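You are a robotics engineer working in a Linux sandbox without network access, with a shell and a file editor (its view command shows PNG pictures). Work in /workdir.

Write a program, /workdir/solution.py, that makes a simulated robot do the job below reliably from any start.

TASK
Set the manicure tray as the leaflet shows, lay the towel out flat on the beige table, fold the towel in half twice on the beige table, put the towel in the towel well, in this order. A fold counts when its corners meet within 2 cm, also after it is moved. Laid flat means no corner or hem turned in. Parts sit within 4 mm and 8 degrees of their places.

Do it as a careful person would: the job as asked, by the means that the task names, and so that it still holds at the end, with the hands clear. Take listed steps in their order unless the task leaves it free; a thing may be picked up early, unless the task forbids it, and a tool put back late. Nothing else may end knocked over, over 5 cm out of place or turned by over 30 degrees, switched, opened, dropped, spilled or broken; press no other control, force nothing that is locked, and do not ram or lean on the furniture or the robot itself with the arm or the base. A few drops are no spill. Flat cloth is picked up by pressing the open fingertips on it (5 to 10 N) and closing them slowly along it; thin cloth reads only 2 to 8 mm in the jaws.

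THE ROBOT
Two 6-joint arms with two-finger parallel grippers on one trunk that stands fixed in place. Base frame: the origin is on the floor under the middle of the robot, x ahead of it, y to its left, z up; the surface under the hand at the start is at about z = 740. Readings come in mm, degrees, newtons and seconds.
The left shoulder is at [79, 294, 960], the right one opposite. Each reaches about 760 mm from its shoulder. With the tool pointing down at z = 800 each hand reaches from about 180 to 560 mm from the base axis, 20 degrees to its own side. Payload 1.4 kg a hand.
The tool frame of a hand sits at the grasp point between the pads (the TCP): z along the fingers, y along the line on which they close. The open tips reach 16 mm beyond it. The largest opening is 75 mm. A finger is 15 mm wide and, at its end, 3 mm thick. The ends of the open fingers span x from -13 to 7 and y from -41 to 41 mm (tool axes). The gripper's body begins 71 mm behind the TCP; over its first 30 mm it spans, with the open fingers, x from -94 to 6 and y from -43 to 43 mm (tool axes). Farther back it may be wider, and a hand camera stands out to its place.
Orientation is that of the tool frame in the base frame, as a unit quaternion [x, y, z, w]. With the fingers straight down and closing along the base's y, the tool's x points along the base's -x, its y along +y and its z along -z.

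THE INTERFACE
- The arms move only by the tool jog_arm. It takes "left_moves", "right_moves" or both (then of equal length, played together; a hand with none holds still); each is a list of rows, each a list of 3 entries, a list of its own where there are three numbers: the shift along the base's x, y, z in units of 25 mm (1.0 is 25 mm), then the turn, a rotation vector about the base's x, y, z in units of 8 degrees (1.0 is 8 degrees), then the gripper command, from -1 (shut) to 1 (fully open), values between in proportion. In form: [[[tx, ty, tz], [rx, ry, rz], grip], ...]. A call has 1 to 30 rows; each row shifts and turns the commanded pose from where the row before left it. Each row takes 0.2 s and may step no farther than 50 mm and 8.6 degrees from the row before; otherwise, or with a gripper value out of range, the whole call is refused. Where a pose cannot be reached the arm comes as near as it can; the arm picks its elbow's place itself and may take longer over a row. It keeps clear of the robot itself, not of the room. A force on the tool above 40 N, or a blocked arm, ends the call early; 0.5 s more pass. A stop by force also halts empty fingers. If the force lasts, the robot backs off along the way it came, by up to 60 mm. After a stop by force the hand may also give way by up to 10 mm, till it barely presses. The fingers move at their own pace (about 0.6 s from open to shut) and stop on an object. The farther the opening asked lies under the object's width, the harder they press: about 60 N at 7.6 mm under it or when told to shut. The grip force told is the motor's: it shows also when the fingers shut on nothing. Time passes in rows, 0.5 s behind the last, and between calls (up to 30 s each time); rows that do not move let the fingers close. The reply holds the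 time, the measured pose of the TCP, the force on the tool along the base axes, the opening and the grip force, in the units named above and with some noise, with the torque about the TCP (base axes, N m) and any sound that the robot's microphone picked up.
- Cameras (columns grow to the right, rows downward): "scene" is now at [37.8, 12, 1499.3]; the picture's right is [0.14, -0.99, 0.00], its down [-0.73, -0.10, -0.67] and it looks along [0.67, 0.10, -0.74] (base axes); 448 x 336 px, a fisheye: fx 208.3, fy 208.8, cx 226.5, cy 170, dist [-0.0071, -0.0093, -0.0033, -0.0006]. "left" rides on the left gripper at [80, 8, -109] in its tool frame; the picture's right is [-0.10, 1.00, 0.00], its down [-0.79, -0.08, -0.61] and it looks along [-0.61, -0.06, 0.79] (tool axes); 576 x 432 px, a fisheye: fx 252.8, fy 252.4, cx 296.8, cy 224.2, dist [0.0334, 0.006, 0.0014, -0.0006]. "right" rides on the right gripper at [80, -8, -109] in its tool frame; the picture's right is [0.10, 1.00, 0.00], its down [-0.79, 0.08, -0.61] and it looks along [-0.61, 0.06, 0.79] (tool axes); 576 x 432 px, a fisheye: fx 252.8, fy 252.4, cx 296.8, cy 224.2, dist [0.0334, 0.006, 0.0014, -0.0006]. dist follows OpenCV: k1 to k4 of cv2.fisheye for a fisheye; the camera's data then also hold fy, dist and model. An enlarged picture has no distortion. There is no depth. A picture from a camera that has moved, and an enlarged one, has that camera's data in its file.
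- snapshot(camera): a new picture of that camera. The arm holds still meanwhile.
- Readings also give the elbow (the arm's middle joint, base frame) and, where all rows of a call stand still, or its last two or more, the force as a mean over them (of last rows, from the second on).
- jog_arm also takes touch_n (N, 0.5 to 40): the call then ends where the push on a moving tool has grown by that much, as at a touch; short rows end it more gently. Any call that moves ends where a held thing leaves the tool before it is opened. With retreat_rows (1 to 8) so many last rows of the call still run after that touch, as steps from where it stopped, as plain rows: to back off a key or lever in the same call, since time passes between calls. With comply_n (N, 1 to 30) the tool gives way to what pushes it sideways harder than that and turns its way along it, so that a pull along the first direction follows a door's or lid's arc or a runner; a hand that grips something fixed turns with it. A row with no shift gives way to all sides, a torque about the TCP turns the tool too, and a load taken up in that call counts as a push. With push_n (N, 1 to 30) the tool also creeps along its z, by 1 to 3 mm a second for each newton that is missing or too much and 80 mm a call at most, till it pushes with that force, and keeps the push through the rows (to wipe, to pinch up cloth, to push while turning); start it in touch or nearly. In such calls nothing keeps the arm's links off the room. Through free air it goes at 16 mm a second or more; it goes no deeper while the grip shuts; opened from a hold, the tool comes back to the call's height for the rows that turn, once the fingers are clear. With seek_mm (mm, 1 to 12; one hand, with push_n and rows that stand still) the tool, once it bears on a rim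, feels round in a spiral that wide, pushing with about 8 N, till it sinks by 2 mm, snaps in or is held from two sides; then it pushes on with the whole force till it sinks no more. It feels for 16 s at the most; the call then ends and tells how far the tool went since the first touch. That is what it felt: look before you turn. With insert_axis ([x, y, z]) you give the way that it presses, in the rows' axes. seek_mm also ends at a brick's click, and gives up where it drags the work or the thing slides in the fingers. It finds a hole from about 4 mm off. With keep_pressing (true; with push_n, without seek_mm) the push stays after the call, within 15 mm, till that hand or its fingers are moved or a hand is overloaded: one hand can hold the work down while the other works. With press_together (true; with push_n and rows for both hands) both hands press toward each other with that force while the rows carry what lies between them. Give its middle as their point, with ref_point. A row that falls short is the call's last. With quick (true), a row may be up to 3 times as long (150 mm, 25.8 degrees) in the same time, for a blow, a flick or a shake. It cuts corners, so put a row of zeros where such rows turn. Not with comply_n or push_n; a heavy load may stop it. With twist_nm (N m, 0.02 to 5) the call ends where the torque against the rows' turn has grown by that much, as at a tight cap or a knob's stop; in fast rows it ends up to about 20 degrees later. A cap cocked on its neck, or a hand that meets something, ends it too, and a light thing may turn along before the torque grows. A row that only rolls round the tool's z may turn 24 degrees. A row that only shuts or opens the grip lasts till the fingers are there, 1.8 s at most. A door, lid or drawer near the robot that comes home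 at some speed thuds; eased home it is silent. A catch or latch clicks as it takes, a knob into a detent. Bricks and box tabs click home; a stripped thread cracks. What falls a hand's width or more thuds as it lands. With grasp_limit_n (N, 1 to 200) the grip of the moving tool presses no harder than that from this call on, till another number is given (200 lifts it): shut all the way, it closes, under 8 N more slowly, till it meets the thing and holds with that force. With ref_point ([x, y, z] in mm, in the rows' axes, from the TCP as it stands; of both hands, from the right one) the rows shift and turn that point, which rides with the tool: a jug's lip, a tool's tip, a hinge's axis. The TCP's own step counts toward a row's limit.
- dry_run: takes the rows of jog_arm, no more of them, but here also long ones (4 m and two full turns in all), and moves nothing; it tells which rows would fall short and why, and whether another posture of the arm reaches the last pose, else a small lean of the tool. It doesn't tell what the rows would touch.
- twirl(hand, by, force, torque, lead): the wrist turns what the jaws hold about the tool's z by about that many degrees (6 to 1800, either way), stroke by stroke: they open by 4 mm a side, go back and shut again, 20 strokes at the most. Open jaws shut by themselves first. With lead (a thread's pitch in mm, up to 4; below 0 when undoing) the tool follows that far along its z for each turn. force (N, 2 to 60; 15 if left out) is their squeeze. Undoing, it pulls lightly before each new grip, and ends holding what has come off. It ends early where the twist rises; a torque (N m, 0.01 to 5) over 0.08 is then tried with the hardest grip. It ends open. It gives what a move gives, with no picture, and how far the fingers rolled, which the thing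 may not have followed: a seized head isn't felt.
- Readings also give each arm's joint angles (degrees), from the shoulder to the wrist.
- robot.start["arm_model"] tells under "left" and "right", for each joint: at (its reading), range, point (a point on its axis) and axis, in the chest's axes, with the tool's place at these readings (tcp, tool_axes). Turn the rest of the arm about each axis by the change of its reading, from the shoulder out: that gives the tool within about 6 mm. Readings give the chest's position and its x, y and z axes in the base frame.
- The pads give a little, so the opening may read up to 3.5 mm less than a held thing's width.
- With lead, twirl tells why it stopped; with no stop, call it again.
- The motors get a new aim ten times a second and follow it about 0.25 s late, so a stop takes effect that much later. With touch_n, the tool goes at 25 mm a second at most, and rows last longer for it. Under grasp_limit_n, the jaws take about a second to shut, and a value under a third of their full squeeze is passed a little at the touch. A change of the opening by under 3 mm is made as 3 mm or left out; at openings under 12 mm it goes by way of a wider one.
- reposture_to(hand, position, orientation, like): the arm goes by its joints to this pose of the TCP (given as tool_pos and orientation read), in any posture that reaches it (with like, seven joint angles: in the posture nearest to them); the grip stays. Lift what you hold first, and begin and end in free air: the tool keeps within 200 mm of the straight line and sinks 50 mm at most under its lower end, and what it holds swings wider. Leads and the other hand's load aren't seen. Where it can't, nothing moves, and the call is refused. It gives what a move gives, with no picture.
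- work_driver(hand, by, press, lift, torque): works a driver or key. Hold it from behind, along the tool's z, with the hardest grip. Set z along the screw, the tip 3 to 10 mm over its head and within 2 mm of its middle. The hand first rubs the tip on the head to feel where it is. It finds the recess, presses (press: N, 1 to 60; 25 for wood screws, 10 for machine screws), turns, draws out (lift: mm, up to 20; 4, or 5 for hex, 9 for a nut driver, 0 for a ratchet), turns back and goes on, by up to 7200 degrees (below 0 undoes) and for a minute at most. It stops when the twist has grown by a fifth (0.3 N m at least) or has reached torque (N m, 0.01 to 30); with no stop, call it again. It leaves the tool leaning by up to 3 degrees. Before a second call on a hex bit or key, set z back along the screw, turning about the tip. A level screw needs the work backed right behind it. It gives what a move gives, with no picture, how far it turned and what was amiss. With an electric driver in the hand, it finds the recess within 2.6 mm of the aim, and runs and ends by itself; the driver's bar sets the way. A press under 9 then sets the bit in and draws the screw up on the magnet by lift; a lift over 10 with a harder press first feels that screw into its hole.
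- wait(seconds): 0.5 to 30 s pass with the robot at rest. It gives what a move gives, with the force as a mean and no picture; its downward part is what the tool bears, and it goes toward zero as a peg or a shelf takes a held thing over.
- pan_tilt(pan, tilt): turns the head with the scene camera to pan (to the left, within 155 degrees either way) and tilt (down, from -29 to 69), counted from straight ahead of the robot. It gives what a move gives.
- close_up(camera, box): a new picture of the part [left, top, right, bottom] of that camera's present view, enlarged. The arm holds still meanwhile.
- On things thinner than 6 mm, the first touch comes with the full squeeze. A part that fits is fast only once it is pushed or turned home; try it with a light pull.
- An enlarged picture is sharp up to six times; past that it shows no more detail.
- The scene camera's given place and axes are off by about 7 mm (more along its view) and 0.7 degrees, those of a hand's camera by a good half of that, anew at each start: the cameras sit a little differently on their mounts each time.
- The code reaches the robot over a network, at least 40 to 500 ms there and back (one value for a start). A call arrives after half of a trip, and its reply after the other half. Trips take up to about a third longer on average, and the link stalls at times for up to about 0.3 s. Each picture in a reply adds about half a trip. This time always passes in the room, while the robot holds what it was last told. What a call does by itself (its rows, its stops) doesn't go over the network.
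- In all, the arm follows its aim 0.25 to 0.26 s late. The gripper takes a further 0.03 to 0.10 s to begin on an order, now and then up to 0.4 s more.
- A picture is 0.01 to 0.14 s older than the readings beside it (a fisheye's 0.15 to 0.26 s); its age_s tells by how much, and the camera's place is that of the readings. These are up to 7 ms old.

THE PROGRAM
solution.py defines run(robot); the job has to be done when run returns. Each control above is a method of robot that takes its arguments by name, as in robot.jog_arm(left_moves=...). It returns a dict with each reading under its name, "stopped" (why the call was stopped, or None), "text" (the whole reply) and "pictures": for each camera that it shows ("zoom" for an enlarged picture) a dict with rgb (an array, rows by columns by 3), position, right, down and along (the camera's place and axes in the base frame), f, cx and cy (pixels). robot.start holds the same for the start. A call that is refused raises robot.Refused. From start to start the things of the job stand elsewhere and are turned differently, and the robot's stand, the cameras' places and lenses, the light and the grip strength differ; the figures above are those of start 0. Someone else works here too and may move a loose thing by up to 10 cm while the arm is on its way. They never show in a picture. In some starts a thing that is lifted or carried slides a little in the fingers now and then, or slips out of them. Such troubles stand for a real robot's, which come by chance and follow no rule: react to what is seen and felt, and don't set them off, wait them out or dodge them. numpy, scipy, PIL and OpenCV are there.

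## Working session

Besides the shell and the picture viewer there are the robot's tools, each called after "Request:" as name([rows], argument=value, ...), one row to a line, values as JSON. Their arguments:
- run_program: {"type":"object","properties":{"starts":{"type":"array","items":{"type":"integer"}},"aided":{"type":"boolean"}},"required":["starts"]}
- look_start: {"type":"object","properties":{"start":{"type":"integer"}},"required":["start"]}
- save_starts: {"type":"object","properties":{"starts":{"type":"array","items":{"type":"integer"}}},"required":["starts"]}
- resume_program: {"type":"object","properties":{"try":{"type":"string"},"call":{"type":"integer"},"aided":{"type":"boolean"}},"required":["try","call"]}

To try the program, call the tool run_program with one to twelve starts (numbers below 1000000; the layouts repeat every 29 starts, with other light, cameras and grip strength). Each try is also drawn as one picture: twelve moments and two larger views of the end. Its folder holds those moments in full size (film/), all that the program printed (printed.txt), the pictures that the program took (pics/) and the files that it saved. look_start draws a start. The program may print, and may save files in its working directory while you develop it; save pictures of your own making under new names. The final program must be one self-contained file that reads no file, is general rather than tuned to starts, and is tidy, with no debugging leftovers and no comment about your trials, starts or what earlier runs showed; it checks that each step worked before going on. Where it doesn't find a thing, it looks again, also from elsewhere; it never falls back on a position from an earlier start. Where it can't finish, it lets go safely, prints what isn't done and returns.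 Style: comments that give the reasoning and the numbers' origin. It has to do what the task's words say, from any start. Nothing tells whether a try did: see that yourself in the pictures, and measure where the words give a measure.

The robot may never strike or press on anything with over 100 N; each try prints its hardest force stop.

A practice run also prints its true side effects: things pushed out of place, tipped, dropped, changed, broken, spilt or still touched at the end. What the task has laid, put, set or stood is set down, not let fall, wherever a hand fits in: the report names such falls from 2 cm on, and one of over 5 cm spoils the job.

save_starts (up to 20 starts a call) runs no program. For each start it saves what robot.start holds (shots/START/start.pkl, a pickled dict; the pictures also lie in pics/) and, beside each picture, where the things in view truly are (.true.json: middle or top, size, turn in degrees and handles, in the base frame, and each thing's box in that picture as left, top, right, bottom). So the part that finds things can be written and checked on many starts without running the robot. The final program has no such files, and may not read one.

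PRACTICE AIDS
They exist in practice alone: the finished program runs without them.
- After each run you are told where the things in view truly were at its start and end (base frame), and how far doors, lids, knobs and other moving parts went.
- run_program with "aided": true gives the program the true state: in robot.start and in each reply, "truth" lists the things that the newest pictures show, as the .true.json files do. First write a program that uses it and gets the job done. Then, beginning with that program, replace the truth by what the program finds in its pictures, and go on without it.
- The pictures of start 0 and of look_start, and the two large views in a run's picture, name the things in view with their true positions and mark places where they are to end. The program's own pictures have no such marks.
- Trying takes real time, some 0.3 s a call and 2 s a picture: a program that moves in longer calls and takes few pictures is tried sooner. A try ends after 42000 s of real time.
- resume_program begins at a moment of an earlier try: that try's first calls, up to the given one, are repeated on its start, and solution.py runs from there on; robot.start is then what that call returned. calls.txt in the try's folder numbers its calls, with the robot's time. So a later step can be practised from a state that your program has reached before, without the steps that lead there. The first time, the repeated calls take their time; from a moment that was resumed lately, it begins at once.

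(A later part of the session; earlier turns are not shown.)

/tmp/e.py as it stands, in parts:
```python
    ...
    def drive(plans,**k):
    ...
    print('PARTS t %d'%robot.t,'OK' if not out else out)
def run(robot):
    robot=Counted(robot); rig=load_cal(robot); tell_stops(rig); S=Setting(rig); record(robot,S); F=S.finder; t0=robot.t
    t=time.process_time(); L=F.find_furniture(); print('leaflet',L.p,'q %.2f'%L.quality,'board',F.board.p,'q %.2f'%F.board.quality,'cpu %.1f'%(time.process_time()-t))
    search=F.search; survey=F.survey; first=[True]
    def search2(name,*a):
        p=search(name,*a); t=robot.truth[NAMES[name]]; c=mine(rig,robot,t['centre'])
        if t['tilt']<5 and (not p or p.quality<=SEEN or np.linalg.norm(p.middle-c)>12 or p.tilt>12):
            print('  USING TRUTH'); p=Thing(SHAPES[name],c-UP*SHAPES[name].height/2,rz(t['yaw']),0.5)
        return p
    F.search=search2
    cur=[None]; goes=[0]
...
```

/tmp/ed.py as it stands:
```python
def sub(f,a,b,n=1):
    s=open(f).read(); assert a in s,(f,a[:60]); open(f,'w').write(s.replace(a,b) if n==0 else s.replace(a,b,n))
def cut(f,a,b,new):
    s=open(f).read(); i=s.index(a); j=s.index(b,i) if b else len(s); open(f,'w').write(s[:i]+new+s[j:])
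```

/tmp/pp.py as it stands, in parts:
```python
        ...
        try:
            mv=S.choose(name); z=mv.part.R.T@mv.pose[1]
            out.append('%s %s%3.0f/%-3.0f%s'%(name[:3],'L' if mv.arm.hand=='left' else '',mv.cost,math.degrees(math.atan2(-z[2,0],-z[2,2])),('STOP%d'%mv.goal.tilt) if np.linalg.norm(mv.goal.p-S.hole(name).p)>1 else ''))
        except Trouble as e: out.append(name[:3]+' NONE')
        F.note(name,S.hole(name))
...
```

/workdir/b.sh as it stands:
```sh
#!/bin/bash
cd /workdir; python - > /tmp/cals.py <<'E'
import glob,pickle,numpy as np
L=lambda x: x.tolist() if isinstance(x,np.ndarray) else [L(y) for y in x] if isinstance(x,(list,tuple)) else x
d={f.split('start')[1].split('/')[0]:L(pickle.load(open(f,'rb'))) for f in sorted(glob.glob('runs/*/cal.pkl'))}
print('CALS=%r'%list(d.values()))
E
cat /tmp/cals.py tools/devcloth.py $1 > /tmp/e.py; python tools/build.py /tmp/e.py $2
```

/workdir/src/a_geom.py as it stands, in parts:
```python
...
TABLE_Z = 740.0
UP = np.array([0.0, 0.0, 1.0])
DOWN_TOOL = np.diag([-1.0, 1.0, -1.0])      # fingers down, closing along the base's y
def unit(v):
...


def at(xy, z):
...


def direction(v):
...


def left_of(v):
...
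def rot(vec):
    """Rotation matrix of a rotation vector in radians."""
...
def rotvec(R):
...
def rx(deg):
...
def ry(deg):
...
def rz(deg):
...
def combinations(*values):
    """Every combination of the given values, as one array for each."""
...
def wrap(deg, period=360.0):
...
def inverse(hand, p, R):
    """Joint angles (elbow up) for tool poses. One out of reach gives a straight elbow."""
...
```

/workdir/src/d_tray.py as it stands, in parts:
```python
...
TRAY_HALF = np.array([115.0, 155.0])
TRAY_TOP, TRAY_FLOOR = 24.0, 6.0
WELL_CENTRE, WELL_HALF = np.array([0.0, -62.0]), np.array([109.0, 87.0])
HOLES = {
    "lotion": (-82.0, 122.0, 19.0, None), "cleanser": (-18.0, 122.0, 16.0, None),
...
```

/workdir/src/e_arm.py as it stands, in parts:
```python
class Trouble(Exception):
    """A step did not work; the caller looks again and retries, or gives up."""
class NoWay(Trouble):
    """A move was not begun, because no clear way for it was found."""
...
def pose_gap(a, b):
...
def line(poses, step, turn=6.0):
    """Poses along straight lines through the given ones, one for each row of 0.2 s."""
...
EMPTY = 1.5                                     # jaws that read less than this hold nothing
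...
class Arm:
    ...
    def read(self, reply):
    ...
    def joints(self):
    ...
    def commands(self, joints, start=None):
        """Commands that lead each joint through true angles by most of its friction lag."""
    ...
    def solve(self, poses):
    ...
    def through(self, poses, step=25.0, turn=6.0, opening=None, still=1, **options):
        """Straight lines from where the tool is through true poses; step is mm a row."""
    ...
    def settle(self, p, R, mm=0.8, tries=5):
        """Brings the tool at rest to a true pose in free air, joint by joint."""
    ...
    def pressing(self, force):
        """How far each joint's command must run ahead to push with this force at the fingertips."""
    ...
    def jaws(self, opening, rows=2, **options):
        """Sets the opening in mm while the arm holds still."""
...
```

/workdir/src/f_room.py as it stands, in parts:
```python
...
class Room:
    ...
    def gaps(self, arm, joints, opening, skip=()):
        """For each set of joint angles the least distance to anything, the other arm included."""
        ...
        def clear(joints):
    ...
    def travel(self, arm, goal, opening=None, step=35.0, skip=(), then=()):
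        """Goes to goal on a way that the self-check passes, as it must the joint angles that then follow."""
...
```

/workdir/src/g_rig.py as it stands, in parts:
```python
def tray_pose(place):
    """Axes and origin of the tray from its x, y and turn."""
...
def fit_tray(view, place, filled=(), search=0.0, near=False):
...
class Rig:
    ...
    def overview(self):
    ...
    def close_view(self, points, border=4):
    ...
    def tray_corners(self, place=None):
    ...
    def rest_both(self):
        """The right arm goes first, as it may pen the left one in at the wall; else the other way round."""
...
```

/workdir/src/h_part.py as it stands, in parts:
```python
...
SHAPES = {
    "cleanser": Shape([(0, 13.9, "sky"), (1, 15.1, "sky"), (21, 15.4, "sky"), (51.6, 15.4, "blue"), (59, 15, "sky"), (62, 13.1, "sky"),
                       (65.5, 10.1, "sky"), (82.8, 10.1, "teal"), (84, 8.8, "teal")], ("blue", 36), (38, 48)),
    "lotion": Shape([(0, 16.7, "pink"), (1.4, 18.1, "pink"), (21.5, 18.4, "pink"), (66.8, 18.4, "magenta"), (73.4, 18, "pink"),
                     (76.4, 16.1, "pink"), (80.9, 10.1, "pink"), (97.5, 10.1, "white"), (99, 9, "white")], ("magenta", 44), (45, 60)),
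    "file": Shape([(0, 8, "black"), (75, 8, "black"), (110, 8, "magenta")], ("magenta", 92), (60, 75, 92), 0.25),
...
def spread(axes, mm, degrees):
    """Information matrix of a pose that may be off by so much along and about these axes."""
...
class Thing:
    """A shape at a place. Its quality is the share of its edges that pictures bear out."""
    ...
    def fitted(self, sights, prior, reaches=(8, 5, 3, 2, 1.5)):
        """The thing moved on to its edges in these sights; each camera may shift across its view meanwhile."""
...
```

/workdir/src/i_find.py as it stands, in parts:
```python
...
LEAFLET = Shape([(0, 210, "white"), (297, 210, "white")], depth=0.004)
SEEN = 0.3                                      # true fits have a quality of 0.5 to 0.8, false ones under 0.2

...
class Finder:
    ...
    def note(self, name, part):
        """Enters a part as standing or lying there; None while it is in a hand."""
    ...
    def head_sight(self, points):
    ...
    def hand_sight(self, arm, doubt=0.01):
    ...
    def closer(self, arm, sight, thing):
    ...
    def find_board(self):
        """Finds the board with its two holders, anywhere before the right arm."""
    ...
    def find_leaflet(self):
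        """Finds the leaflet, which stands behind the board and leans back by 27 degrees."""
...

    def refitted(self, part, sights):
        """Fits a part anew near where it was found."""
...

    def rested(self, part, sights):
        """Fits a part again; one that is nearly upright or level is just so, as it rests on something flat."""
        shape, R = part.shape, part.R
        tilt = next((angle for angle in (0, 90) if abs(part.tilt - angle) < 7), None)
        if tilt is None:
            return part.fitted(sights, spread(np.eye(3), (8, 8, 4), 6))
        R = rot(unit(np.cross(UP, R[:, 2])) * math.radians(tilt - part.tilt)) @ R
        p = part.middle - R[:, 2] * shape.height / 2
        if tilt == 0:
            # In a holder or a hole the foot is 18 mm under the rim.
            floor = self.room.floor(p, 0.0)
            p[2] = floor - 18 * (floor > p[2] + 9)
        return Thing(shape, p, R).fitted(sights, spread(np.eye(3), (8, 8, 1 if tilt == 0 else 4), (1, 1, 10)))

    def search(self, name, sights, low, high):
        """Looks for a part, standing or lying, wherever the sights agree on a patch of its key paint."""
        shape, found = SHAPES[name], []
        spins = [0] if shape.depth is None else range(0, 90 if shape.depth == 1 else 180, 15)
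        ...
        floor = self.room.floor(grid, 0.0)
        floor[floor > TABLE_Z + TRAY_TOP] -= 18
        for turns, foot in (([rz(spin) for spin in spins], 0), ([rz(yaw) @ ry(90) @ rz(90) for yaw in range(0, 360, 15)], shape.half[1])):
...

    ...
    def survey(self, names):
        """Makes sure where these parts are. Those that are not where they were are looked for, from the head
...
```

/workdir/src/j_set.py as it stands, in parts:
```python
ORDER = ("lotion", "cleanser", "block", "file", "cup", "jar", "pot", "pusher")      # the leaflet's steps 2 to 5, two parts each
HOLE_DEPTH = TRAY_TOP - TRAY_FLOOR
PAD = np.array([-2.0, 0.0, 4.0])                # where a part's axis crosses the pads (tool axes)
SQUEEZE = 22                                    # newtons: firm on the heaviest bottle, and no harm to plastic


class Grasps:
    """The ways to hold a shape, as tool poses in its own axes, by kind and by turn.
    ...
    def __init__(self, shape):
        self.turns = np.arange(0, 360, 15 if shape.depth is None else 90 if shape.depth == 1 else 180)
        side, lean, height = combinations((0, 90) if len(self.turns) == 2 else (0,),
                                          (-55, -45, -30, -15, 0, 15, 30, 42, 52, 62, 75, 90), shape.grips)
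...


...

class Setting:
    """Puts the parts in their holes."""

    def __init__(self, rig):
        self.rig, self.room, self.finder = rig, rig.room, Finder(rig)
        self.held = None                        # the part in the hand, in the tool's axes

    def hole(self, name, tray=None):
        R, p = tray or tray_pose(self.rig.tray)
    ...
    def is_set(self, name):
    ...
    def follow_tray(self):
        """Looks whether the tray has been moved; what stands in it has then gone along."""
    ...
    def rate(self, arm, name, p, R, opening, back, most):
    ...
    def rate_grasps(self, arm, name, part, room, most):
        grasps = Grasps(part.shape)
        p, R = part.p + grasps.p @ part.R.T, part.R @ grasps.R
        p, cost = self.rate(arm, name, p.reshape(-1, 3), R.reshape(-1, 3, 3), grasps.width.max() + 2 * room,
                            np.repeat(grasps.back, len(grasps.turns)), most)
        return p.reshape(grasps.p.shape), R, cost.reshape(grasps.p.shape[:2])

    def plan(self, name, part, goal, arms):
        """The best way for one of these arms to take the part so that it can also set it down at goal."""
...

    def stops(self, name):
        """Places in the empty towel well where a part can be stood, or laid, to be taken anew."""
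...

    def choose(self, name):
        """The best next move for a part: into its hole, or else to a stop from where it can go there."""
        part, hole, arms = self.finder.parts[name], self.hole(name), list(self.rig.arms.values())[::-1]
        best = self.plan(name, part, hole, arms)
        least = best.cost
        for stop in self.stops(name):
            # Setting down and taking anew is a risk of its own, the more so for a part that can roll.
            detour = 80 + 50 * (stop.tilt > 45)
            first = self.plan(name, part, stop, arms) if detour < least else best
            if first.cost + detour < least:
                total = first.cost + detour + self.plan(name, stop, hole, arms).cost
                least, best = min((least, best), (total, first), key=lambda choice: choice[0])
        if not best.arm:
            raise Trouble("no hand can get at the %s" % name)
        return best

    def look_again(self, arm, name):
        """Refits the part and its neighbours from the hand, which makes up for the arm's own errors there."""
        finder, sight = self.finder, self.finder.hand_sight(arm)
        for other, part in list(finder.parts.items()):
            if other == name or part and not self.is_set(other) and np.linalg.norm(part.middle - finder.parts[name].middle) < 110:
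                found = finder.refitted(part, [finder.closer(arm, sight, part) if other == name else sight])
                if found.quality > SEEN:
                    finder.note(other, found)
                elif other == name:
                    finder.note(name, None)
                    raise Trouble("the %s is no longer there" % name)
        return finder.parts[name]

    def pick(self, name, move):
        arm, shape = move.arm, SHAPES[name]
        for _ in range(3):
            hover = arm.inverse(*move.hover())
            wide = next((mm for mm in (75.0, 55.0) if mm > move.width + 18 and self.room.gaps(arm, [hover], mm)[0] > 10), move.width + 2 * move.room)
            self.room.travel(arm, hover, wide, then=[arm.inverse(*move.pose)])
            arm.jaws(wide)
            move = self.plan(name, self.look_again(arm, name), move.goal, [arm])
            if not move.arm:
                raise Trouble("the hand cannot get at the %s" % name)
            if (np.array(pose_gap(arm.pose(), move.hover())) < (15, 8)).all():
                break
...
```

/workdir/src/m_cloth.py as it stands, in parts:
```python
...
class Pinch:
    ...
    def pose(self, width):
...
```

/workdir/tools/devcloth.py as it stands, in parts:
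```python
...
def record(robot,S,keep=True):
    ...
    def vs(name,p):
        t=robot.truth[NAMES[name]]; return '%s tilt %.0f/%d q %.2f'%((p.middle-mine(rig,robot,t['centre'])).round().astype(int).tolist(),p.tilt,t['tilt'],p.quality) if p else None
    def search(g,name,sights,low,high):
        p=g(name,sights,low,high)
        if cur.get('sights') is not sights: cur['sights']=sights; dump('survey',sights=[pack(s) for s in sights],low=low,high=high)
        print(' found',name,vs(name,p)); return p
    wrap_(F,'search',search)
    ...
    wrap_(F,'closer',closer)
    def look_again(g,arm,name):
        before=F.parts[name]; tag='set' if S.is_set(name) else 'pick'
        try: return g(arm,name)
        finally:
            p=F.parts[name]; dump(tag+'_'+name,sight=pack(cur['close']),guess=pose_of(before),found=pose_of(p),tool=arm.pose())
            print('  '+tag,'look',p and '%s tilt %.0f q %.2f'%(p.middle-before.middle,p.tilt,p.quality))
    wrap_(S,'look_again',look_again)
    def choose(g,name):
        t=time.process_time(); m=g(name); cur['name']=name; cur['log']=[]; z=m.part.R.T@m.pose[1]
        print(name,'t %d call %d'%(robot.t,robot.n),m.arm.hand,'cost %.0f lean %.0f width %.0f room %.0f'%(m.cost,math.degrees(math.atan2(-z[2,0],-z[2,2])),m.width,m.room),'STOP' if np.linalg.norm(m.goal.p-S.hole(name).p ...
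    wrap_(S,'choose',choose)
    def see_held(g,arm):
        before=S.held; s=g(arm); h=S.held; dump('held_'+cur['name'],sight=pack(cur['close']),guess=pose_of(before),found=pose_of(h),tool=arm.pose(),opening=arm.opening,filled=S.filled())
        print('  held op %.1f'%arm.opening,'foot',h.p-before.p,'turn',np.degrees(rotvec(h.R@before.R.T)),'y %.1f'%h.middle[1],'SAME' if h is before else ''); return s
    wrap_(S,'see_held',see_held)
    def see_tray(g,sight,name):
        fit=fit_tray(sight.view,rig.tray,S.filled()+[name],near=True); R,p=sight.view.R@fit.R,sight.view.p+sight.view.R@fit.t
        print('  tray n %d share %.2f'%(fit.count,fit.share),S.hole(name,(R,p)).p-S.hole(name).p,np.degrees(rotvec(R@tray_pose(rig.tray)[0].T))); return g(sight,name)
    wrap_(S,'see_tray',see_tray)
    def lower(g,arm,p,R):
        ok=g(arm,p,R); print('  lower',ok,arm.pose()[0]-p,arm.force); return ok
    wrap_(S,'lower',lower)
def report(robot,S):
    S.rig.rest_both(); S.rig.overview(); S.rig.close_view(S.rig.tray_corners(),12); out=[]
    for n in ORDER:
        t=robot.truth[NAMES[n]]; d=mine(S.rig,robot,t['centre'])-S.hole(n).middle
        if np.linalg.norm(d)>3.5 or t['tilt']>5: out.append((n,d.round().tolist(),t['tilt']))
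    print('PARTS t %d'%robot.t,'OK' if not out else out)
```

View /workdir/v/m.png

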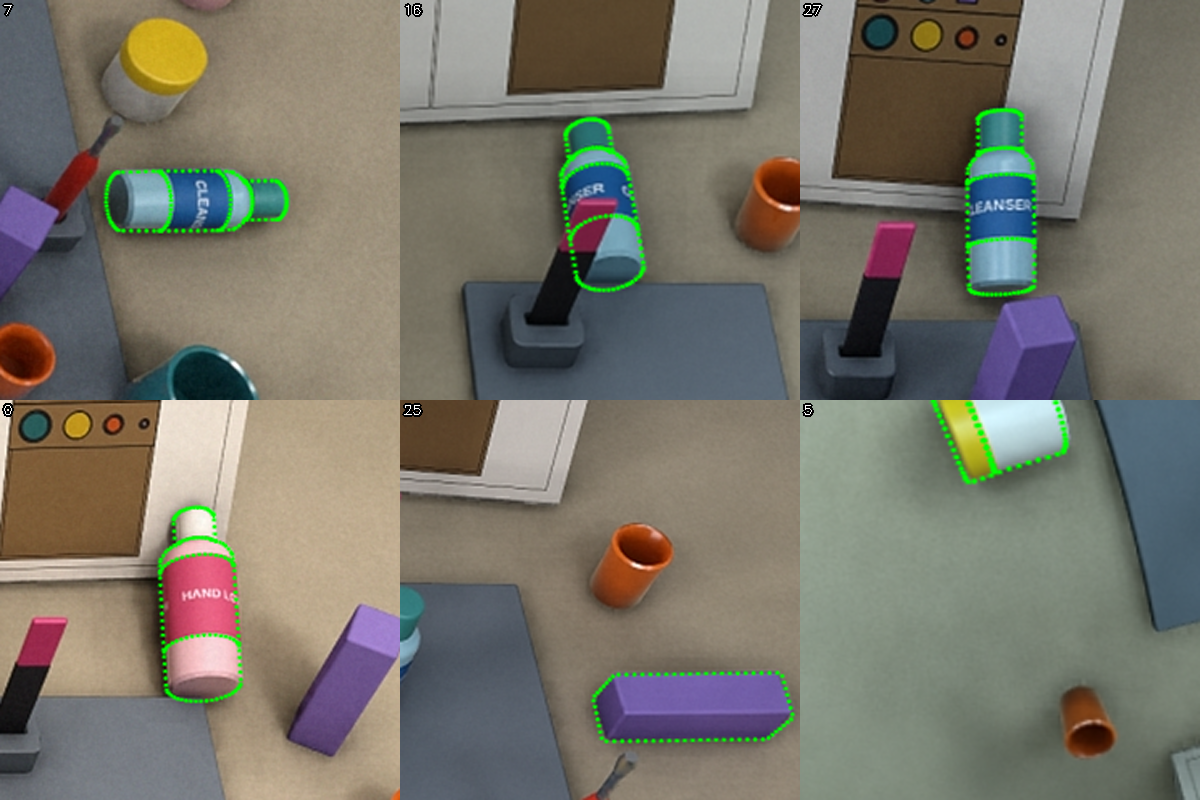

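```bash
cd /workdir; python - <<'E'
exec(open('/tmp/ed.py').read())
f='src/i_find.py'
cut(f,'''    def refitted(''','''    def search(''','''    def rested(self, part, sights):
        """Fits a part again; one that is nearly upright or level is just so, as it rests on something flat."""
        shape, R, middle = part.shape, part.R, part.middle
        tilt = next((angle for angle in (0, 90) if abs(part.tilt - angle) < 7), None)
        if tilt is None:
            return part.fitted(sights, spread(np.eye(3), (6, 6, 3), 5))
        R = rot(unit(np.cross(UP, R[:, 2])) * math.radians(tilt - part.tilt)) @ R
        if tilt == 0:
            # In a holder or a hole the foot is 18 mm under the rim.
            floor = self.room.floor(part.p, 0.0)
            middle[2] = floor - HOLE_DEPTH * (floor > part.p[2] + 9) + shape.height / 2
        else:
            R = R @ rz(-wrap(direction(R[2]), 90))
            middle[2] = self.room.floor(np.array([part.p, part.at(shape.height)]), 0.0).mean() + shape.half[1]
        return Thing(shape, middle - R[:, 2] * shape.height / 2, R).fitted(sights, spread(np.eye(3), (6, 6, 1.5), (1, 1, 10)))

''')
sub(f,"floor[floor > TABLE_Z + TRAY_TOP] -= 18","floor[floor > TABLE_Z + TRAY_TOP] -= HOLE_DEPTH")
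sub(f,"SEEN = 0.3                                      # true fits have a quality of 0.5 to 0.8, false ones under 0.2","SEEN = 0.3                                      # true fits have a quality of 0.4 to 0.8, false ones up to 0.25")
sub('src/d_tray.py',"TRAY_TOP, TRAY_FLOOR = 24.0, 6.0\n","TRAY_TOP, TRAY_FLOOR = 24.0, 6.0\nHOLE_DEPTH = TRAY_TOP - TRAY_FLOOR\n")
E
cat src/a_geom.py | sed -n 1,70p
```

```text
import contextlib
import math
import re
import time

import cv2
import numpy as np
from scipy import ndimage, optimize, spatial
from scipy.sparse import csgraph
from scipy.spatial.transform import Rotation

TABLE_Z = 740.0
UP = np.array([0.0, 0.0, 1.0])
DOWN_TOOL = np.diag([-1.0, 1.0, -1.0])      # fingers down, closing along the base's y


def unit(v):
    v = np.asarray(v, float)
    return v / (np.linalg.norm(v) + 1e-12)


def at(xy, z):
    return np.array([xy[0], xy[1], z], float)


def direction(v):
    return np.degrees(np.arctan2(v[..., 1], v[..., 0]))


def left_of(v):
    return np.array([-v[1], v[0]])


def rot(vec):
    """Rotation matrix of a rotation vector in radians."""
    return cv2.Rodrigues(np.asarray(vec, float).reshape(3, 1))[0]


def rotvec(R):
    return Rotation.from_matrix(R).as_rotvec()


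def about(axis, deg):
    """Rotation matrices about a base axis, for one angle or an array of them."""
    c, s = np.cos(np.radians(deg)), np.sin(np.radians(deg))
    R, i, j = np.zeros(np.shape(deg) + (3, 3)), (axis + 1) % 3, (axis + 2) % 3
    R[..., axis, axis], R[..., i, i], R[..., j, j], R[..., j, i], R[..., i, j] = 1.0, c, c, s, -s
    return R


def rx(deg):
    return about(0, deg)


def ry(deg):
    return about(1, deg)


def rz(deg):
    return about(2, deg)


def combinations(*values):
    """Every combination of the given values, as one array for each."""
    return [grid.ravel() for grid in np.meshgrid(*values, indexing="ij")]


def wrap(deg, period=360.0):
    return (deg + period / 2) % period - period / 2
```

```bash
cd /workdir; python - <<'E'
exec(open('/tmp/ed.py').read())
sub('src/i_find.py',"rz(-wrap(direction(R[2]), 90))","rz(wrap(direction(R[2]), 90))")
f='src/j_set.py'
sub(f,"HOLE_DEPTH = TRAY_TOP - TRAY_FLOOR\n","")
sub(f,'''SQUEEZE = 22                                    # newtons: firm on the heaviest bottle, and no harm to plastic
''','''# Where to feel for a hole, in mm along and across the camera's sight: a picture tells least along it.
# The holes' play and chamfers take up 2.5 mm either way.
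PECKS = ((0, 0), (3.5, 0), (-3.5, 0), (0, 0), (7, 0), (-7, 0), (2, 3), (-2, -3), (-2, 3), (2, -3), (10, 0), (-10, 0))
''')
cut(f,"        side, lean, height = combinations(","class Setting:",'''        leans = (-135, -120, -105, -90, -75, -55, -45, -30, -15, 0, 15, 30, 42, 52, 62, 75, 90, 105, 120, 135)
        side, lean, height = combinations((0, 90) if len(self.turns) == 2 else (0,), leans, shape.grips)
        self.R = rz(side[:, None] + self.turns) @ (ry(-lean) @ DOWN_TOOL)[:, None]
        self.p = height[:, None, None] * UP - self.R @ PAD
        self.width = 2 * np.where(side, *shape.half)
        # The hand backs off till its tips are past the end or the side, and a little more.
        cos, sin = np.abs(np.cos(np.radians(lean))) + 1e-6, np.abs(np.sin(np.radians(lean))) + 1e-6
        to_end = np.where(np.abs(lean) < 90, shape.height - height, height)
        self.back = np.maximum(np.minimum(to_end / cos, (shape.half[0] + 8 * cos) / sin) + 32, 48)
        # With a lean of 15 degrees the camera sees both the part's foot and the tray well.
        self.cost = np.minimum(0.008 * (lean - 15) ** 2, 45) + 0.25 * side + 0.1 * np.abs(height - shape.height / 2)


class Move:
    """A planned way to take a part: the tool's pose, the part's width in the jaws and their opening
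    round it, how far the hand backs off, and where the part is to go."""

    def __init__(self, cost, arm=None, part=None, pose=None, width=0.0, opening=0.0, back=0.0, goal=None):
        self.cost, self.arm, self.part, self.pose, self.goal = cost, arm, part, pose, goal
        self.width, self.opening, self.back = width, opening, back

    def hover(self):
        return self.pose[0] - self.back * self.pose[1][:, 2], self.pose[1]


''')
sub(f,'''        self.held = None                        # the part in the hand, in the tool's axes
''','''        self.held = None                        # the part in the hand, in the tool's axes
        self.failures = dict.fromkeys(ORDER, 0)
''')
sub(f,'''        grasps = Grasps(part.shape)
        p, R = part.p''','''        grasps = Grasps(part.shape)
        if 0 < part.tilt < 8:
            # What leans in a holder is straightened by the jaws; held aslant it would jam there.
            part = Thing(part.shape, part.at(HOLE_DEPTH / 2) - HOLE_DEPTH / 2 * UP, rot(np.cross(part.R[:, 2], UP)) @ part.R)
        p, R = part.p''')
cut(f,"    def plan(self","    def stops(",'''    def plan(self, name, part, goal, arms, stay=0.1):
        """The best way for one of these arms to take the part so that it can also set it down at goal.

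        stay is the cost of each degree that the arm has to turn for it."""
        shape, best = part.shape, Move(300.0)
        grasps, parts = Grasps(shape), [part]
        # After each failure other grasps get a chance.
        liking = grasps.cost + np.random.default_rng(self.failures[name]).uniform(0, 12 * self.failures[name], len(grasps.cost))
        if shape.depth is None:
            across = unit(np.cross(part.R[:, 2], -UP if part.tilt > 8 else [1, 0, 0]))
            parts = [Thing(shape, part.p, np.c_[np.cross(across, part.R[:, 2]), across, part.R[:, 2]])]
        elif shape.depth == 1 and part.tilt > 45:
            parts.append(Thing(shape, part.at(shape.height), part.R @ rx(180)))
        for arm in arms:
            setting = liking + self.rate_grasps(arm, name, goal, 5.0, 6.0 if goal.tilt < 45 else 14.0)[2].min(1) + 20 * (arm.hand == "left")
            for part, room in ((part, room) for part in parts for room in (9.0, 5.0) if setting.min() + 4 * (9 - room) < best.cost):
                p, R, cost = self.rate_grasps(arm, name, part, room, 14.0 if shape.half[1] < 8 else 8.0)
                cost += setting[:, None] + 4 * (9 - room) + np.minimum(stay * np.abs(arm.inverse(p, R) - arm.joints()).max(-1), 60)
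                k = np.unravel_index(cost.argmin(), cost.shape)
                if cost[k] < best.cost:
                    best = Move(cost[k], arm, part, (p[k], R[k]), grasps.width[k[0]], 2 * (shape.half[0] + room), grasps.back[k[0]], goal)
        return best

''')
cut(f,"    def choose(self",None,'''    def choose(self, name):
        """The best next move for a part: into its hole, or else to a stop from where it can go there."""
        part, hole, arms = self.finder.parts[name], self.hole(name), list(self.rig.arms.values())[::-1]
        best = self.plan(name, part, hole, arms)
        least = best.cost if best.arm else 500.0
        for stop in self.stops(name):
            # Setting down and taking anew is a risk of its own, the more so for a part that lies.
            detour = 80 + 50 * (stop.tilt > 45) + 100 * (part.shape.half[1] < 8)
            first = self.plan(name, part, stop, arms) if detour < least else best
            if first.arm and first.cost + detour < least:
                second = self.plan(name, stop, hole, arms)
                if second.arm and first.cost + detour + second.cost < least:
                    least, best = first.cost + detour + second.cost, first
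        return best

    def look_again(self, arm, name):
        """Refits the part and its neighbours from the hand, which makes up for the arm's own errors there."""
        finder, sight = self.finder, self.finder.hand_sight(arm)
        for other, part in list(finder.parts.items()):
            if other == name or part and not self.is_set(other) and np.linalg.norm(part.middle - finder.parts[name].middle) < 110:
                found = finder.rested(part, [finder.closer(arm, sight, part) if other == name else sight])
                if found.quality > SEEN - 0.05:
                    finder.note(other, found)
                elif other == name:
                    raise Trouble("the %s is no longer there" % name)
        return finder.parts[name]

    def pick(self, name, move):
        """Takes the part and lifts it; returns the move as it was made."""
        arm, shape = move.arm, SHAPES[name]
        for _ in range(3):
            hover = arm.inverse(*move.hover())
            wide = next((mm for mm in (75.0, 55.0) if mm > move.opening and self.room.gaps(arm, [hover], mm)[0] > 10), move.opening)
            self.room.travel(arm, hover, wide, then=[arm.inverse(*move.pose)])
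            arm.jaws(wide)
            move = self.plan(name, self.look_again(arm, name), move.goal, [arm], stay=3.0)
            if not move.arm:
                raise Trouble("the hand cannot get at the %s" % name)
            if (np.array(pose_gap(arm.pose(), move.hover())) < (15, 10)).all():
                break
        else:
            raise Trouble("the %s looks different from each side" % name)
        p, R = move.pose
        arm.through([move.hover()], opening=move.opening, still=2)
        arm.through([(p - (move.back - 12) * R[:, 2], R)], step=10.0)
        arm.settle(p - (move.back - 12) * R[:, 2], R, mm=1.2, tries=3)
        arm.through([(p - 5 * R[:, 2], R)], step=8.0)
        arm.settle(p, R, mm=1.0, tries=3)
        if move.part.tilt > 80 and shape.half[1] < 8:
            self.lower(arm, p - 4 * UP, R)
        # 22 N hold the heaviest bottle firmly and don't harm plastic; the block is foam.
        width = arm.jaws(0, rows=6, grasp_limit_n=8 if name == "block" else 22)
        if not max(EMPTY, 0.5 * move.width) < width < move.width + 4:
            self.release(arm, move.opening, move.back)
            raise Trouble("the jaws did not close on the %s" % name)
        # Closing has moved the part into the plane between the pads.
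        p, R = arm.pose()
        axes, middle = R.T @ move.part.R, (move.part.middle - p) @ R * [1, 0, 1]
        axes = rot(np.cross(axes[:, 2], unit(axes[:, 2] * [1, 0, 1]))) @ axes
        self.hold(arm, Thing(shape, middle - axes[:, 2] * shape.height / 2, axes))
        self.finder.note(name, None)
        # If it jams in its holder, the board's weight holds the soft arm back by 10 mm and more.
        arm.through([(p + 14 * UP, R)], step=4.0, still=2)
        if arm.pose()[0][2] < p[2] + 7 - 3 * (shape.half[1] > 8):
            arm.through([(p, R)], step=4.0)
            self.release(arm, move.opening, move.back)
            raise Trouble("the %s is stuck" % name)
        arm.through([(p + 45 * UP, R)], step=7.0, still=2)
        return move

    def hold(self, arm, held):
        radius = np.linalg.norm(held.shape.half) if held.shape.depth else held.shape.half[0]
        self.held = held
        arm.load = np.array([np.r_[held.at(z), radius + 1] for z in np.linspace(0.6 * radius, held.shape.height - 0.6 * radius, 6)])

    def see_held(self, arm):
        """Measures how the part sits in the fingers; returns the wide sight.

        It can only have slid along itself and swung about the pads. As one view leaves much open,
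        a pose far from the last one is believed only if it fits clearly better."""
        if arm.opening < EMPTY:
            raise Trouble("the part has slipped out of the hand")
        (p, R), held, sight = arm.pose(), self.held, self.finder.hand_sight(arm)
        part, pad = Thing(held.shape, p + R @ held.p, R @ held.R), p + R @ PAD
        close = [self.finder.closer(arm, sight, part)]
        prior = spread(np.c_[np.cross(R[:, 1], part.R[:, 2]), R[:, 1], part.R[:, 2]], (1.5, 1, 4), (1, 3, 1))
        found = part.fitted(close, prior, (3, 2, 1.5, 1.5))
        swings = R @ ry(np.arange(-40, 41, 10)) @ R.T
        other = max((Thing(part.shape, pad + swing @ (part.at(slide) - pad), swing @ part.R).fitted(close, prior / 4, (5, 3, 2, 1.5))
                     for swing in swings for slide in (-16, -8, 0, 8)), key=lambda thing: thing.quality)
        if other.quality > 1.15 * found.quality + 0.03:
            found = other
        if found.quality > SEEN:
            self.hold(arm, Thing(part.shape, (found.p - p) @ R, R.T @ found.R))
        return sight

    def tool_for(self, goal, turn):
        R = goal.R @ rz(turn) @ self.held.R.T
        return goal.p - R @ self.held.p, R

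    def release(self, arm, opening, back):
        self.held, arm.load = None, np.zeros((0, 4))
        arm.jaws(opening, rows=4, grasp_limit_n=200)
        p, R = arm.pose()
        arm.through([(p - back * R[:, 2], R)], step=9.0, still=2)

    def put(self, name, move, goal):
        """Brings the held part to goal, its hole or a stop, and lets go there."""
        arm, turns, opening = move.arm, Grasps(goal.shape).turns, move.width + 10
        in_hole = np.linalg.norm(goal.p - self.hole(name).p) < 1
        self.see_held(arm)
        load, arm.load = arm.load, np.zeros((0, 4))
        p, R = self.tool_for(goal, turns)
        raised, cost = self.rate(arm, name, p, R, opening, np.full(len(turns), move.back), 9.0 if in_hole else 17.0)
        k, arm.load = (cost + 0.05 * np.abs(arm.inverse(p, R) - arm.joints()).max(1)).argmin(), load
        if cost[k] > 300:
            raise NoWay("the %s cannot be set down as it is held" % name)
        # Where the fingertips would meet the tray first, the part is let go those few mm above its floor.
        p, R, short = p[k], R[k], raised[k, 2] - p[k, 2]
        self.room.travel(arm, arm.inverse(p + 45 * UP, R), step=25.0, then=[arm.inverse(p, R)])
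        for peck in PECKS:
            for _ in range(3):
                arm.through([(p + (HOLE_DEPTH + 12) * UP, R)], step=8.0, still=3)
                sight, before = self.see_held(arm), (p, R)
                goal = self.hole(name, self.see_tray(sight, name)) if in_hole else goal
                p, R = self.tool_for(goal, turns[k])
                if (np.array(pose_gap(before, (p, R))) < (5, 3)).all():
                    break
            ahead = unit((goal.p - sight.view.p)[:2])
            aim = p + at(peck[0] * ahead + peck[1] * left_of(ahead), 0)
            arm.through([(aim + (HOLE_DEPTH + 5) * UP, R)], step=4.0)
            arm.settle(aim + (HOLE_DEPTH + 4) * UP, R, mm=0.7)
            # The first stage ends 7 mm under the rim, so a miss presses with a few newtons only.
            if self.lower(arm, aim + max(HOLE_DEPTH - 7, short) * UP, R) and self.lower(arm, aim + (short or -1) * UP, R):
                self.release(arm, opening, move.back)
                return self.finder.note(name, goal)
        arm.through([(p + 45 * UP, R)], step=8.0)
        raise NoWay("the %s does not go down into its place" % name)

    def see_tray(self, sight, name):
        """The tray's axes and origin as this hand sees them, or else the head, if the hand sees too little."""
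        rig, filled = self.rig, self.filled() + [name]
        fit = fit_tray(sight.view, rig.tray, filled, near=True)
        if fit.count >= 60 and fit.share >= 0.45:
            return sight.view.R @ fit.R, sight.view.p + sight.view.R @ fit.t
        rig.overview()
        if fit_tray(rig.close_view(rig.tray_corners()), rig.tray, filled, near=True).count < 100:
            raise Trouble("the tray is not where it was")
        return tray_pose(rig.tray)

    def lower(self, arm, p, R):
        """Lowers the tool to this pose, pushing a little if it stays short; tells whether it got there."""
        way = arm.commands(arm.solve(line([arm.pose(), (p, R)], 3.0)))
        drive({arm: (way + way[-1:], [arm.grip] * (len(way) + 1))})
        for newtons in (2, 5):
            if arm.pose()[0][2] - p[2] > 3:
                drive({arm: ([way[-1] + arm.pressing([0, 0, -newtons])] * 2, [arm.grip] * 2)})
        return arm.pose()[0][2] - p[2] < 4

    def recover(self, name, move):
        """After a mishap with the part still in the hand: tries its hole once more, as the tray may have
        been moved, and else sets it down in the well or where it came from."""
        arm = move.arm
        with contextlib.suppress(Trouble):
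            p, R = arm.pose()
            arm.through([(p + 30 * UP, R)], step=8.0)
        with contextlib.suppress(Trouble):
            self.rig.rest_both()
            self.follow_tray()
        stops = self.stops(name)
        for goal in [self.hole(name)] + (stops + [move.part] if move.part.shape.half[1] > 8 else [move.part] + stops):
            with contextlib.suppress(Trouble):
                return self.put(name, move, goal)
        self.held, arm.load = None, np.zeros((0, 4))
        arm.jaws(75, rows=4, grasp_limit_n=200)

    def advance(self, names):
        """Moves the first of these parts that a hand can get at; one that is hemmed in waits for its neighbours."""
        for name in names:
            move = self.choose(name) if self.finder.parts[name] else Move(300.0)
            if move.arm:
                break
        else:
            print("Tray: no hand can get at the", ", ".join(names))
            return self.failures.update({name: self.failures[name] + 2 for name in names})
        try:
            move = self.pick(name, move)
            self.put(name, move, move.goal)
        except Trouble as trouble:
            print("Tray:", trouble)
            self.failures[name] += 1
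            if self.held:
                self.recover(name, move)

    def set_all(self):
        """Sets the tray; before each part the head checks all of them. Returns those that are not in their holes."""
        for _ in range(40):
            try:
                self.rig.rest_both()
                self.follow_tray()
                self.finder.find_board()
                if "leaflet" not in self.room.solids:
                    self.finder.find_leaflet()
                for name in self.finder.survey([name for name in ORDER if self.failures[name] < 8]):
                    self.failures[name] += 3
                names = [name for name in ORDER if not self.is_set(name) and self.failures[name] < 8]
                if not names:
                    break
                self.advance(names)
            except Trouble as trouble:
                print("Tray:", trouble)
        return [name for name in ORDER if not self.is_set(name)]
''')
sub('/tmp/pp.py',"mv=S.choose(name); z=","mv=S.choose(name)\n            if not mv.arm: raise Trouble()\n            z=")
E
(python /tmp/pp.py $(seq 0 2 28) > /tmp/p1.txt 2>&1 & python /tmp/pp.py $(seq 1 2 27) > /tmp/p2.txt 2>&1; wait); sort -n /tmp/p1.txt /tmp/p2.txt
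```

```text
 0 lot  45/-45STOP0 cle  14/42  blo  21/30  fil  13/30  cup  11/30  jar L 41/-15 pot  27/52  pus   7/15  cpu 7
 1 lot  61/90 STOP90 cle   8/30  blo   8/15  fil  11/15  cup  12/30  jar  18/42  pot  26/52  pus   7/15  cpu 7
 2 lot   9/15  cle   8/15  blo  38/30  fil  14/30  cup  12/-0  jar  18/42  pot  18/-0  pus   7/30  cpu 3
 3 lot  13/42  cle  13/42  blo  22/42  fil  39/30  cup  14/30  jar  19/42  pot 114/-45 pus   8/30  cpu 2
 4 lot   9/15  cle  15/15  blo  26/42  fil  31/42  cup  10/30  jar  20/-0  pot  37/42  pus   7/30  cpu 2
 5 lot  12/30  cle   9/30  blo  13/30  fil  11/15  cup  10/15  jar  41/75 STOP90 pot  26/-15 pus   6/15  cpu 5
 6 lot   6/15  cle  11/15  blo   7/15  fil  10/15  cup  10/15  jar  20/-0  pot  19/-0  pus   6/15  cpu 3
 7 lot  11/30  cle  53/105STOP90 blo   9/30  fil  11/15  cup  26/42  jar  17/42  pot  26/-15 pus   6/15  cpu 7
 8 lot   9/30  cle  30/30  blo  15/42  fil  36/30  cup   9/30  jar  17/42  pot  28/52  pus   7/15  cpu 2
 9 lot   7/15  cle   8/30  blo  10/30  fil  37/30  cup  13/0   jar  16/-15 pot  29/52  pus   8/15  cpu 3
10 lot  13/30  cle  57/-105STOP90 blo  18/30  fil  35/30  cup  11/30  jar  18/42  pot  27/52  pus   7/15  cpu 7
11 lot   9/15  cle  13/30  blo   9/30  fil  11/15  cup  21/42  jar  17/42  pot  15/-0  pus   6/15  cpu 2
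12 lot   9/30  cle   9/30  blo  21/30  fil  35/30  cup  14/30  jar  17/42  pot  22/-0  pus   7/15  cpu 2
13 lot  12/30  cle  17/42  blo NONE fil  37/30  cup  11/15  jar  17/42  pot  21/-0  pus   7/15  cpu 3
14 lot  14/42  cle   9/30  blo  11/30  fil  10/15  cup  10/30  jar  16/42  pot  26/52  pus   6/15  cpu 2
15 lot  15/42  cle  13/30  blo  13/30  fil  37/30  cup  11/30  jar  16/42  pot  29/52  pus   8/15  cpu 2
16 lot  18/42  cle  70/62  blo  19/30  fil  35/30  cup  12/30  jar  16/42  pot  28/52  pus   6/15  cpu 2
17 lot  14/42  cle  15/42  blo  13/30  fil  37/30  cup  17/42  jar  16/42  pot  27/52  pus   8/15  cpu 2
18 lot  11/30  cle  10/30  blo  15/30  fil  11/15  cup  10/30  jar  18/30  pot  25/52  pus   7/15  cpu 2
19 lot  13/42  cle  11/30  blo  18/30  fil  13/15  cup  12/30  jar  17/42  pot  27/52  pus   7/15  cpu 2
20 lot   8/30  cle  10/30  blo  52/75 STOP90 fil  10/15  cup  11/-0  jar  17/42  pot  26/52  pus   6/15  cpu 6
21 lot  12/30  cle   9/30  blo  17/42  fil  11/15  cup   8/15  jar  20/-15 pot  23/-15 pus   6/15  cpu 2
22 lot  13/42  cle  18/42  blo  24/42  fil  36/30  cup  11/30  jar  17/42  pot  26/52  pus   7/15  cpu 2
23 lot  10/15  cle NONE blo  14/30  fil  10/15  cup   9/15  jar  16/-15 pot  18/-0  pus   7/15  cpu 7
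24 lot  16/42  cle   9/30  blo  25/-15 fil  12/30  cup  13/30  jar  17/42  pot  28/52  pus   7/15  cpu 2
25 lot   9/30  cle  45/52  blo  45/-45STOP0 fil NONE cup  10/30  jar  27/42  pot  39/42  pus  13/42  cpu 4
26 lot  16/42  cle  18/42  blo  20/30  fil  36/30  cup  11/30  jar  20/42  pot  25/52  pus   7/15  cpu 2
27 lot  10/15  cle  83/62  blo  12/15  fil  29/42  cup L 38/42  jar  29/15  pot  16/-0  pus   7/15  cpu 3
28 lot  11/30  cle  11/30  blo  11/30  fil  10/15  cup  11/30  jar  43/-15 pot  27/52  pus   6/15  cpu 2
```

```bash
cd /workdir; cat > /tmp/pq.py <<'E'
__name__='x'; exec(open('/workdir/tools/plan_test.py').read()); exec(open('/workdir/tools/dumps.py').read().split('\n',1)[1])
for n in map(int,sys.argv[1:]):
    m,rig=fake(n); S=Setting(rig); F=S.finder; d=loadd(sorted(glob.glob('runs/%s_start%d/r*survey.pkl'%(os.environ.get('B','046'),n)))[0]); rig.room.solids.clear(); rig.room.solids.update(d['room'].solids); rig.tray=d['tray']
    for name in ORDER: F.note(name,F.search(name,d['SS'],d['low'],d['high']))
    out=[]; t0=time.process_time(); todo=list(ORDER)
    while todo:
        for name in todo:
            mv=S.choose(name)
            if mv.arm: break
        else: out.append('NONE %s'%todo); break
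        z=mv.part.R.T@mv.pose[1]; stop=np.linalg.norm(mv.goal.p-S.hole(name).p)>1
        out.append('%s %s%3.0f/%-3.0f%s'%(name[:3],'L' if mv.arm.hand=='left' else '',mv.cost,math.degrees(math.atan2(-z[2,0],-z[2,2])),('STOP%d'%mv.goal.tilt) if stop else ''))
        F.note(name,mv.goal)
        if not stop: todo.remove(name)
    print('%2d'%n,*out,'cpu %.0f'%(time.process_time()-t0),flush=True)
E
(python /tmp/pq.py 0 16 5 > /tmp/p1.txt 2>&1 & python /tmp/pq.py 27 25 7 > /tmp/p2.txt 2>&1; wait); cat /tmp/p1.txt /tmp/p2.txt; grep -E '^(13|23|25)\b' -A16 v/all.txt | grep -E '^[0-9]|block|tray|board|cleanser|file' | cut -c1-130
```

```text
 0 lot  59/105STOP90 lot  29/62  cle  14/42  blo  21/29  fil  11/30  cup  10/29  jar L 41/-15 pot  27/52  pus   6/15  cpu 7
16 lot  16/42  cle  58/105STOP90 cle  29/62  blo  20/29  fil  36/28  cup  12/29  jar  16/42  pot  28/52  pus   7/15  cpu 7
 5 lot  12/30  cle   8/30  blo  13/30  fil  11/15  cup  10/15  jar  55/62  pot  25/-15 pus   6/15  cpu 3
27 lot  10/30  cle  96/105STOP90 cle L 49/62  blo  13/15  fil  15/30  cup L 38/41  jar  30/15  pot  16/0   pus   7/15  cpu 6
25 lot   9/30  cle  35/52  blo  47/62  fil  73/61 STOP90 fil  92/75  cup  10/30  jar  26/42  pot  39/43  pus  12/42  cpu 3
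 7 lot  11/30  cle  30/62  blo   9/29  fil  11/15  cup  17/42  jar  17/42  pot  24/-15 pus   6/15  cpu 3
```

```bash
cd /workdir; python - <<'E'
exec(open('/tmp/ed.py').read())
f='tools/devcloth.py'
cut(f,"    def look_again(g,arm,name):","def report(",'''    def look_again(g,arm,name):
        before=F.parts[name]; p=None
        try: p=g(arm,name); return p
        finally:
            dump('pick_'+name,sight=pack(cur['close']),guess=pose_of(before),found=pose_of(p),tool=arm.pose())
            print('  look',p and '%s tilt %.0f q %.2f'%(p.middle-before.middle,p.tilt,p.quality))
    wrap_(S,'look_again',look_again)
    def pick(g,name,m):
        cur['name']=name; z=m.part.R.T@m.pose[1]
        print(name,'t %d call %d'%(robot.t,robot.n),m.arm.hand,'cost %.0f lean %.0f width %.0f/%.0f'%(m.cost,math.degrees(math.atan2(-z[2,0],-z[2,2])),m.width,m.opening),'STOP%d'%m.goal.tilt if np.linalg.norm(m.goal.p-S.hole(name).p)>1 else ''); return g(name,m)
    wrap_(S,'pick',pick)
    for a in rig.arms.values():
        def jaws(g,o,*x,**k):
            w=g(o,*x,**k)
            if o==0 and 'name' in cur and k.get('grasp_limit_n',0)<30: print('  grip',w)
            return w
        wrap_(a,'jaws',jaws)
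    def see_held(g,arm):
        before=S.held; s=g(arm); h=S.held; dump('held_'+cur['name'],sight=pack(cur['close']),guess=pose_of(before),found=pose_of(h),tool=arm.pose(),opening=arm.opening,filled=S.filled()); turn=np.degrees(rotvec(h.R@before.R.T))
        if h is before or np.linalg.norm(h.p-before.p)>2.5 or np.linalg.norm(turn)>3: print('  held op %.1f'%arm.opening,'foot',h.p-before.p,'turn',turn,'SAME' if h is before else '')
        return s
    wrap_(S,'see_held',see_held)
    def see_tray(g,sight,name):
        fit=fit_tray(sight.view,rig.tray,S.filled()+[name],near=True); R,p=sight.view.R@fit.R,sight.view.p+sight.view.R@fit.t; d=S.hole(name,(R,p)).p-S.hole(name).p
        if fit.count<100 or fit.share<.55 or np.linalg.norm(d)>3: print('  tray n %d share %.2f'%(fit.count,fit.share),d)
        return g(sight,name)
    wrap_(S,'see_tray',see_tray)
    def lower(g,arm,p,R):
        ok=g(arm,p,R); print('  lower',ok,arm.pose()[0]-p,arm.force.round()); return ok
    wrap_(S,'lower',lower)
    def survey(g,names):
        done=S.filled(); r=g(names)
        if done and (len(done)==8 or S.filled()!=done): sights=[F.head_sight(rig.tray_corners())]; print('  head',{n[:3]:round(float(S.hole(n).fitted(sights,spread(np.eye(3),1.,1.),(4,2)).quality),2) for n in done})
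        return r
    wrap_(F,'survey',survey)
''')
sub(f,"print(' found',name,vs(name,p)); return p","t=robot.truth[NAMES[name]]\n        if n[0]>1 or not p or p.quality<.4 or abs(p.tilt-t['tilt'])>5 or np.linalg.norm(p.middle-mine(rig,robot,t['centre']))>9: print(' found',name,vs(name,p))\n        return p")
open('exp24.py','w').write('''def run(robot):
    robot=Counted(robot); rig=load_cal(robot); tell_stops(rig); S=Setting(rig); record(robot,S); t0=robot.t; rest=rig.rest_both
    def capped():
        if robot.t-t0>900: raise SystemError
        rest()
    rig.rest_both=capped
    try: print('left',S.set_all())
    except SystemError: print('CAP')
    rig.rest_both=rest; report(robot,S)
''')
E
./b.sh exp24.py
```

```text
(no output)
```

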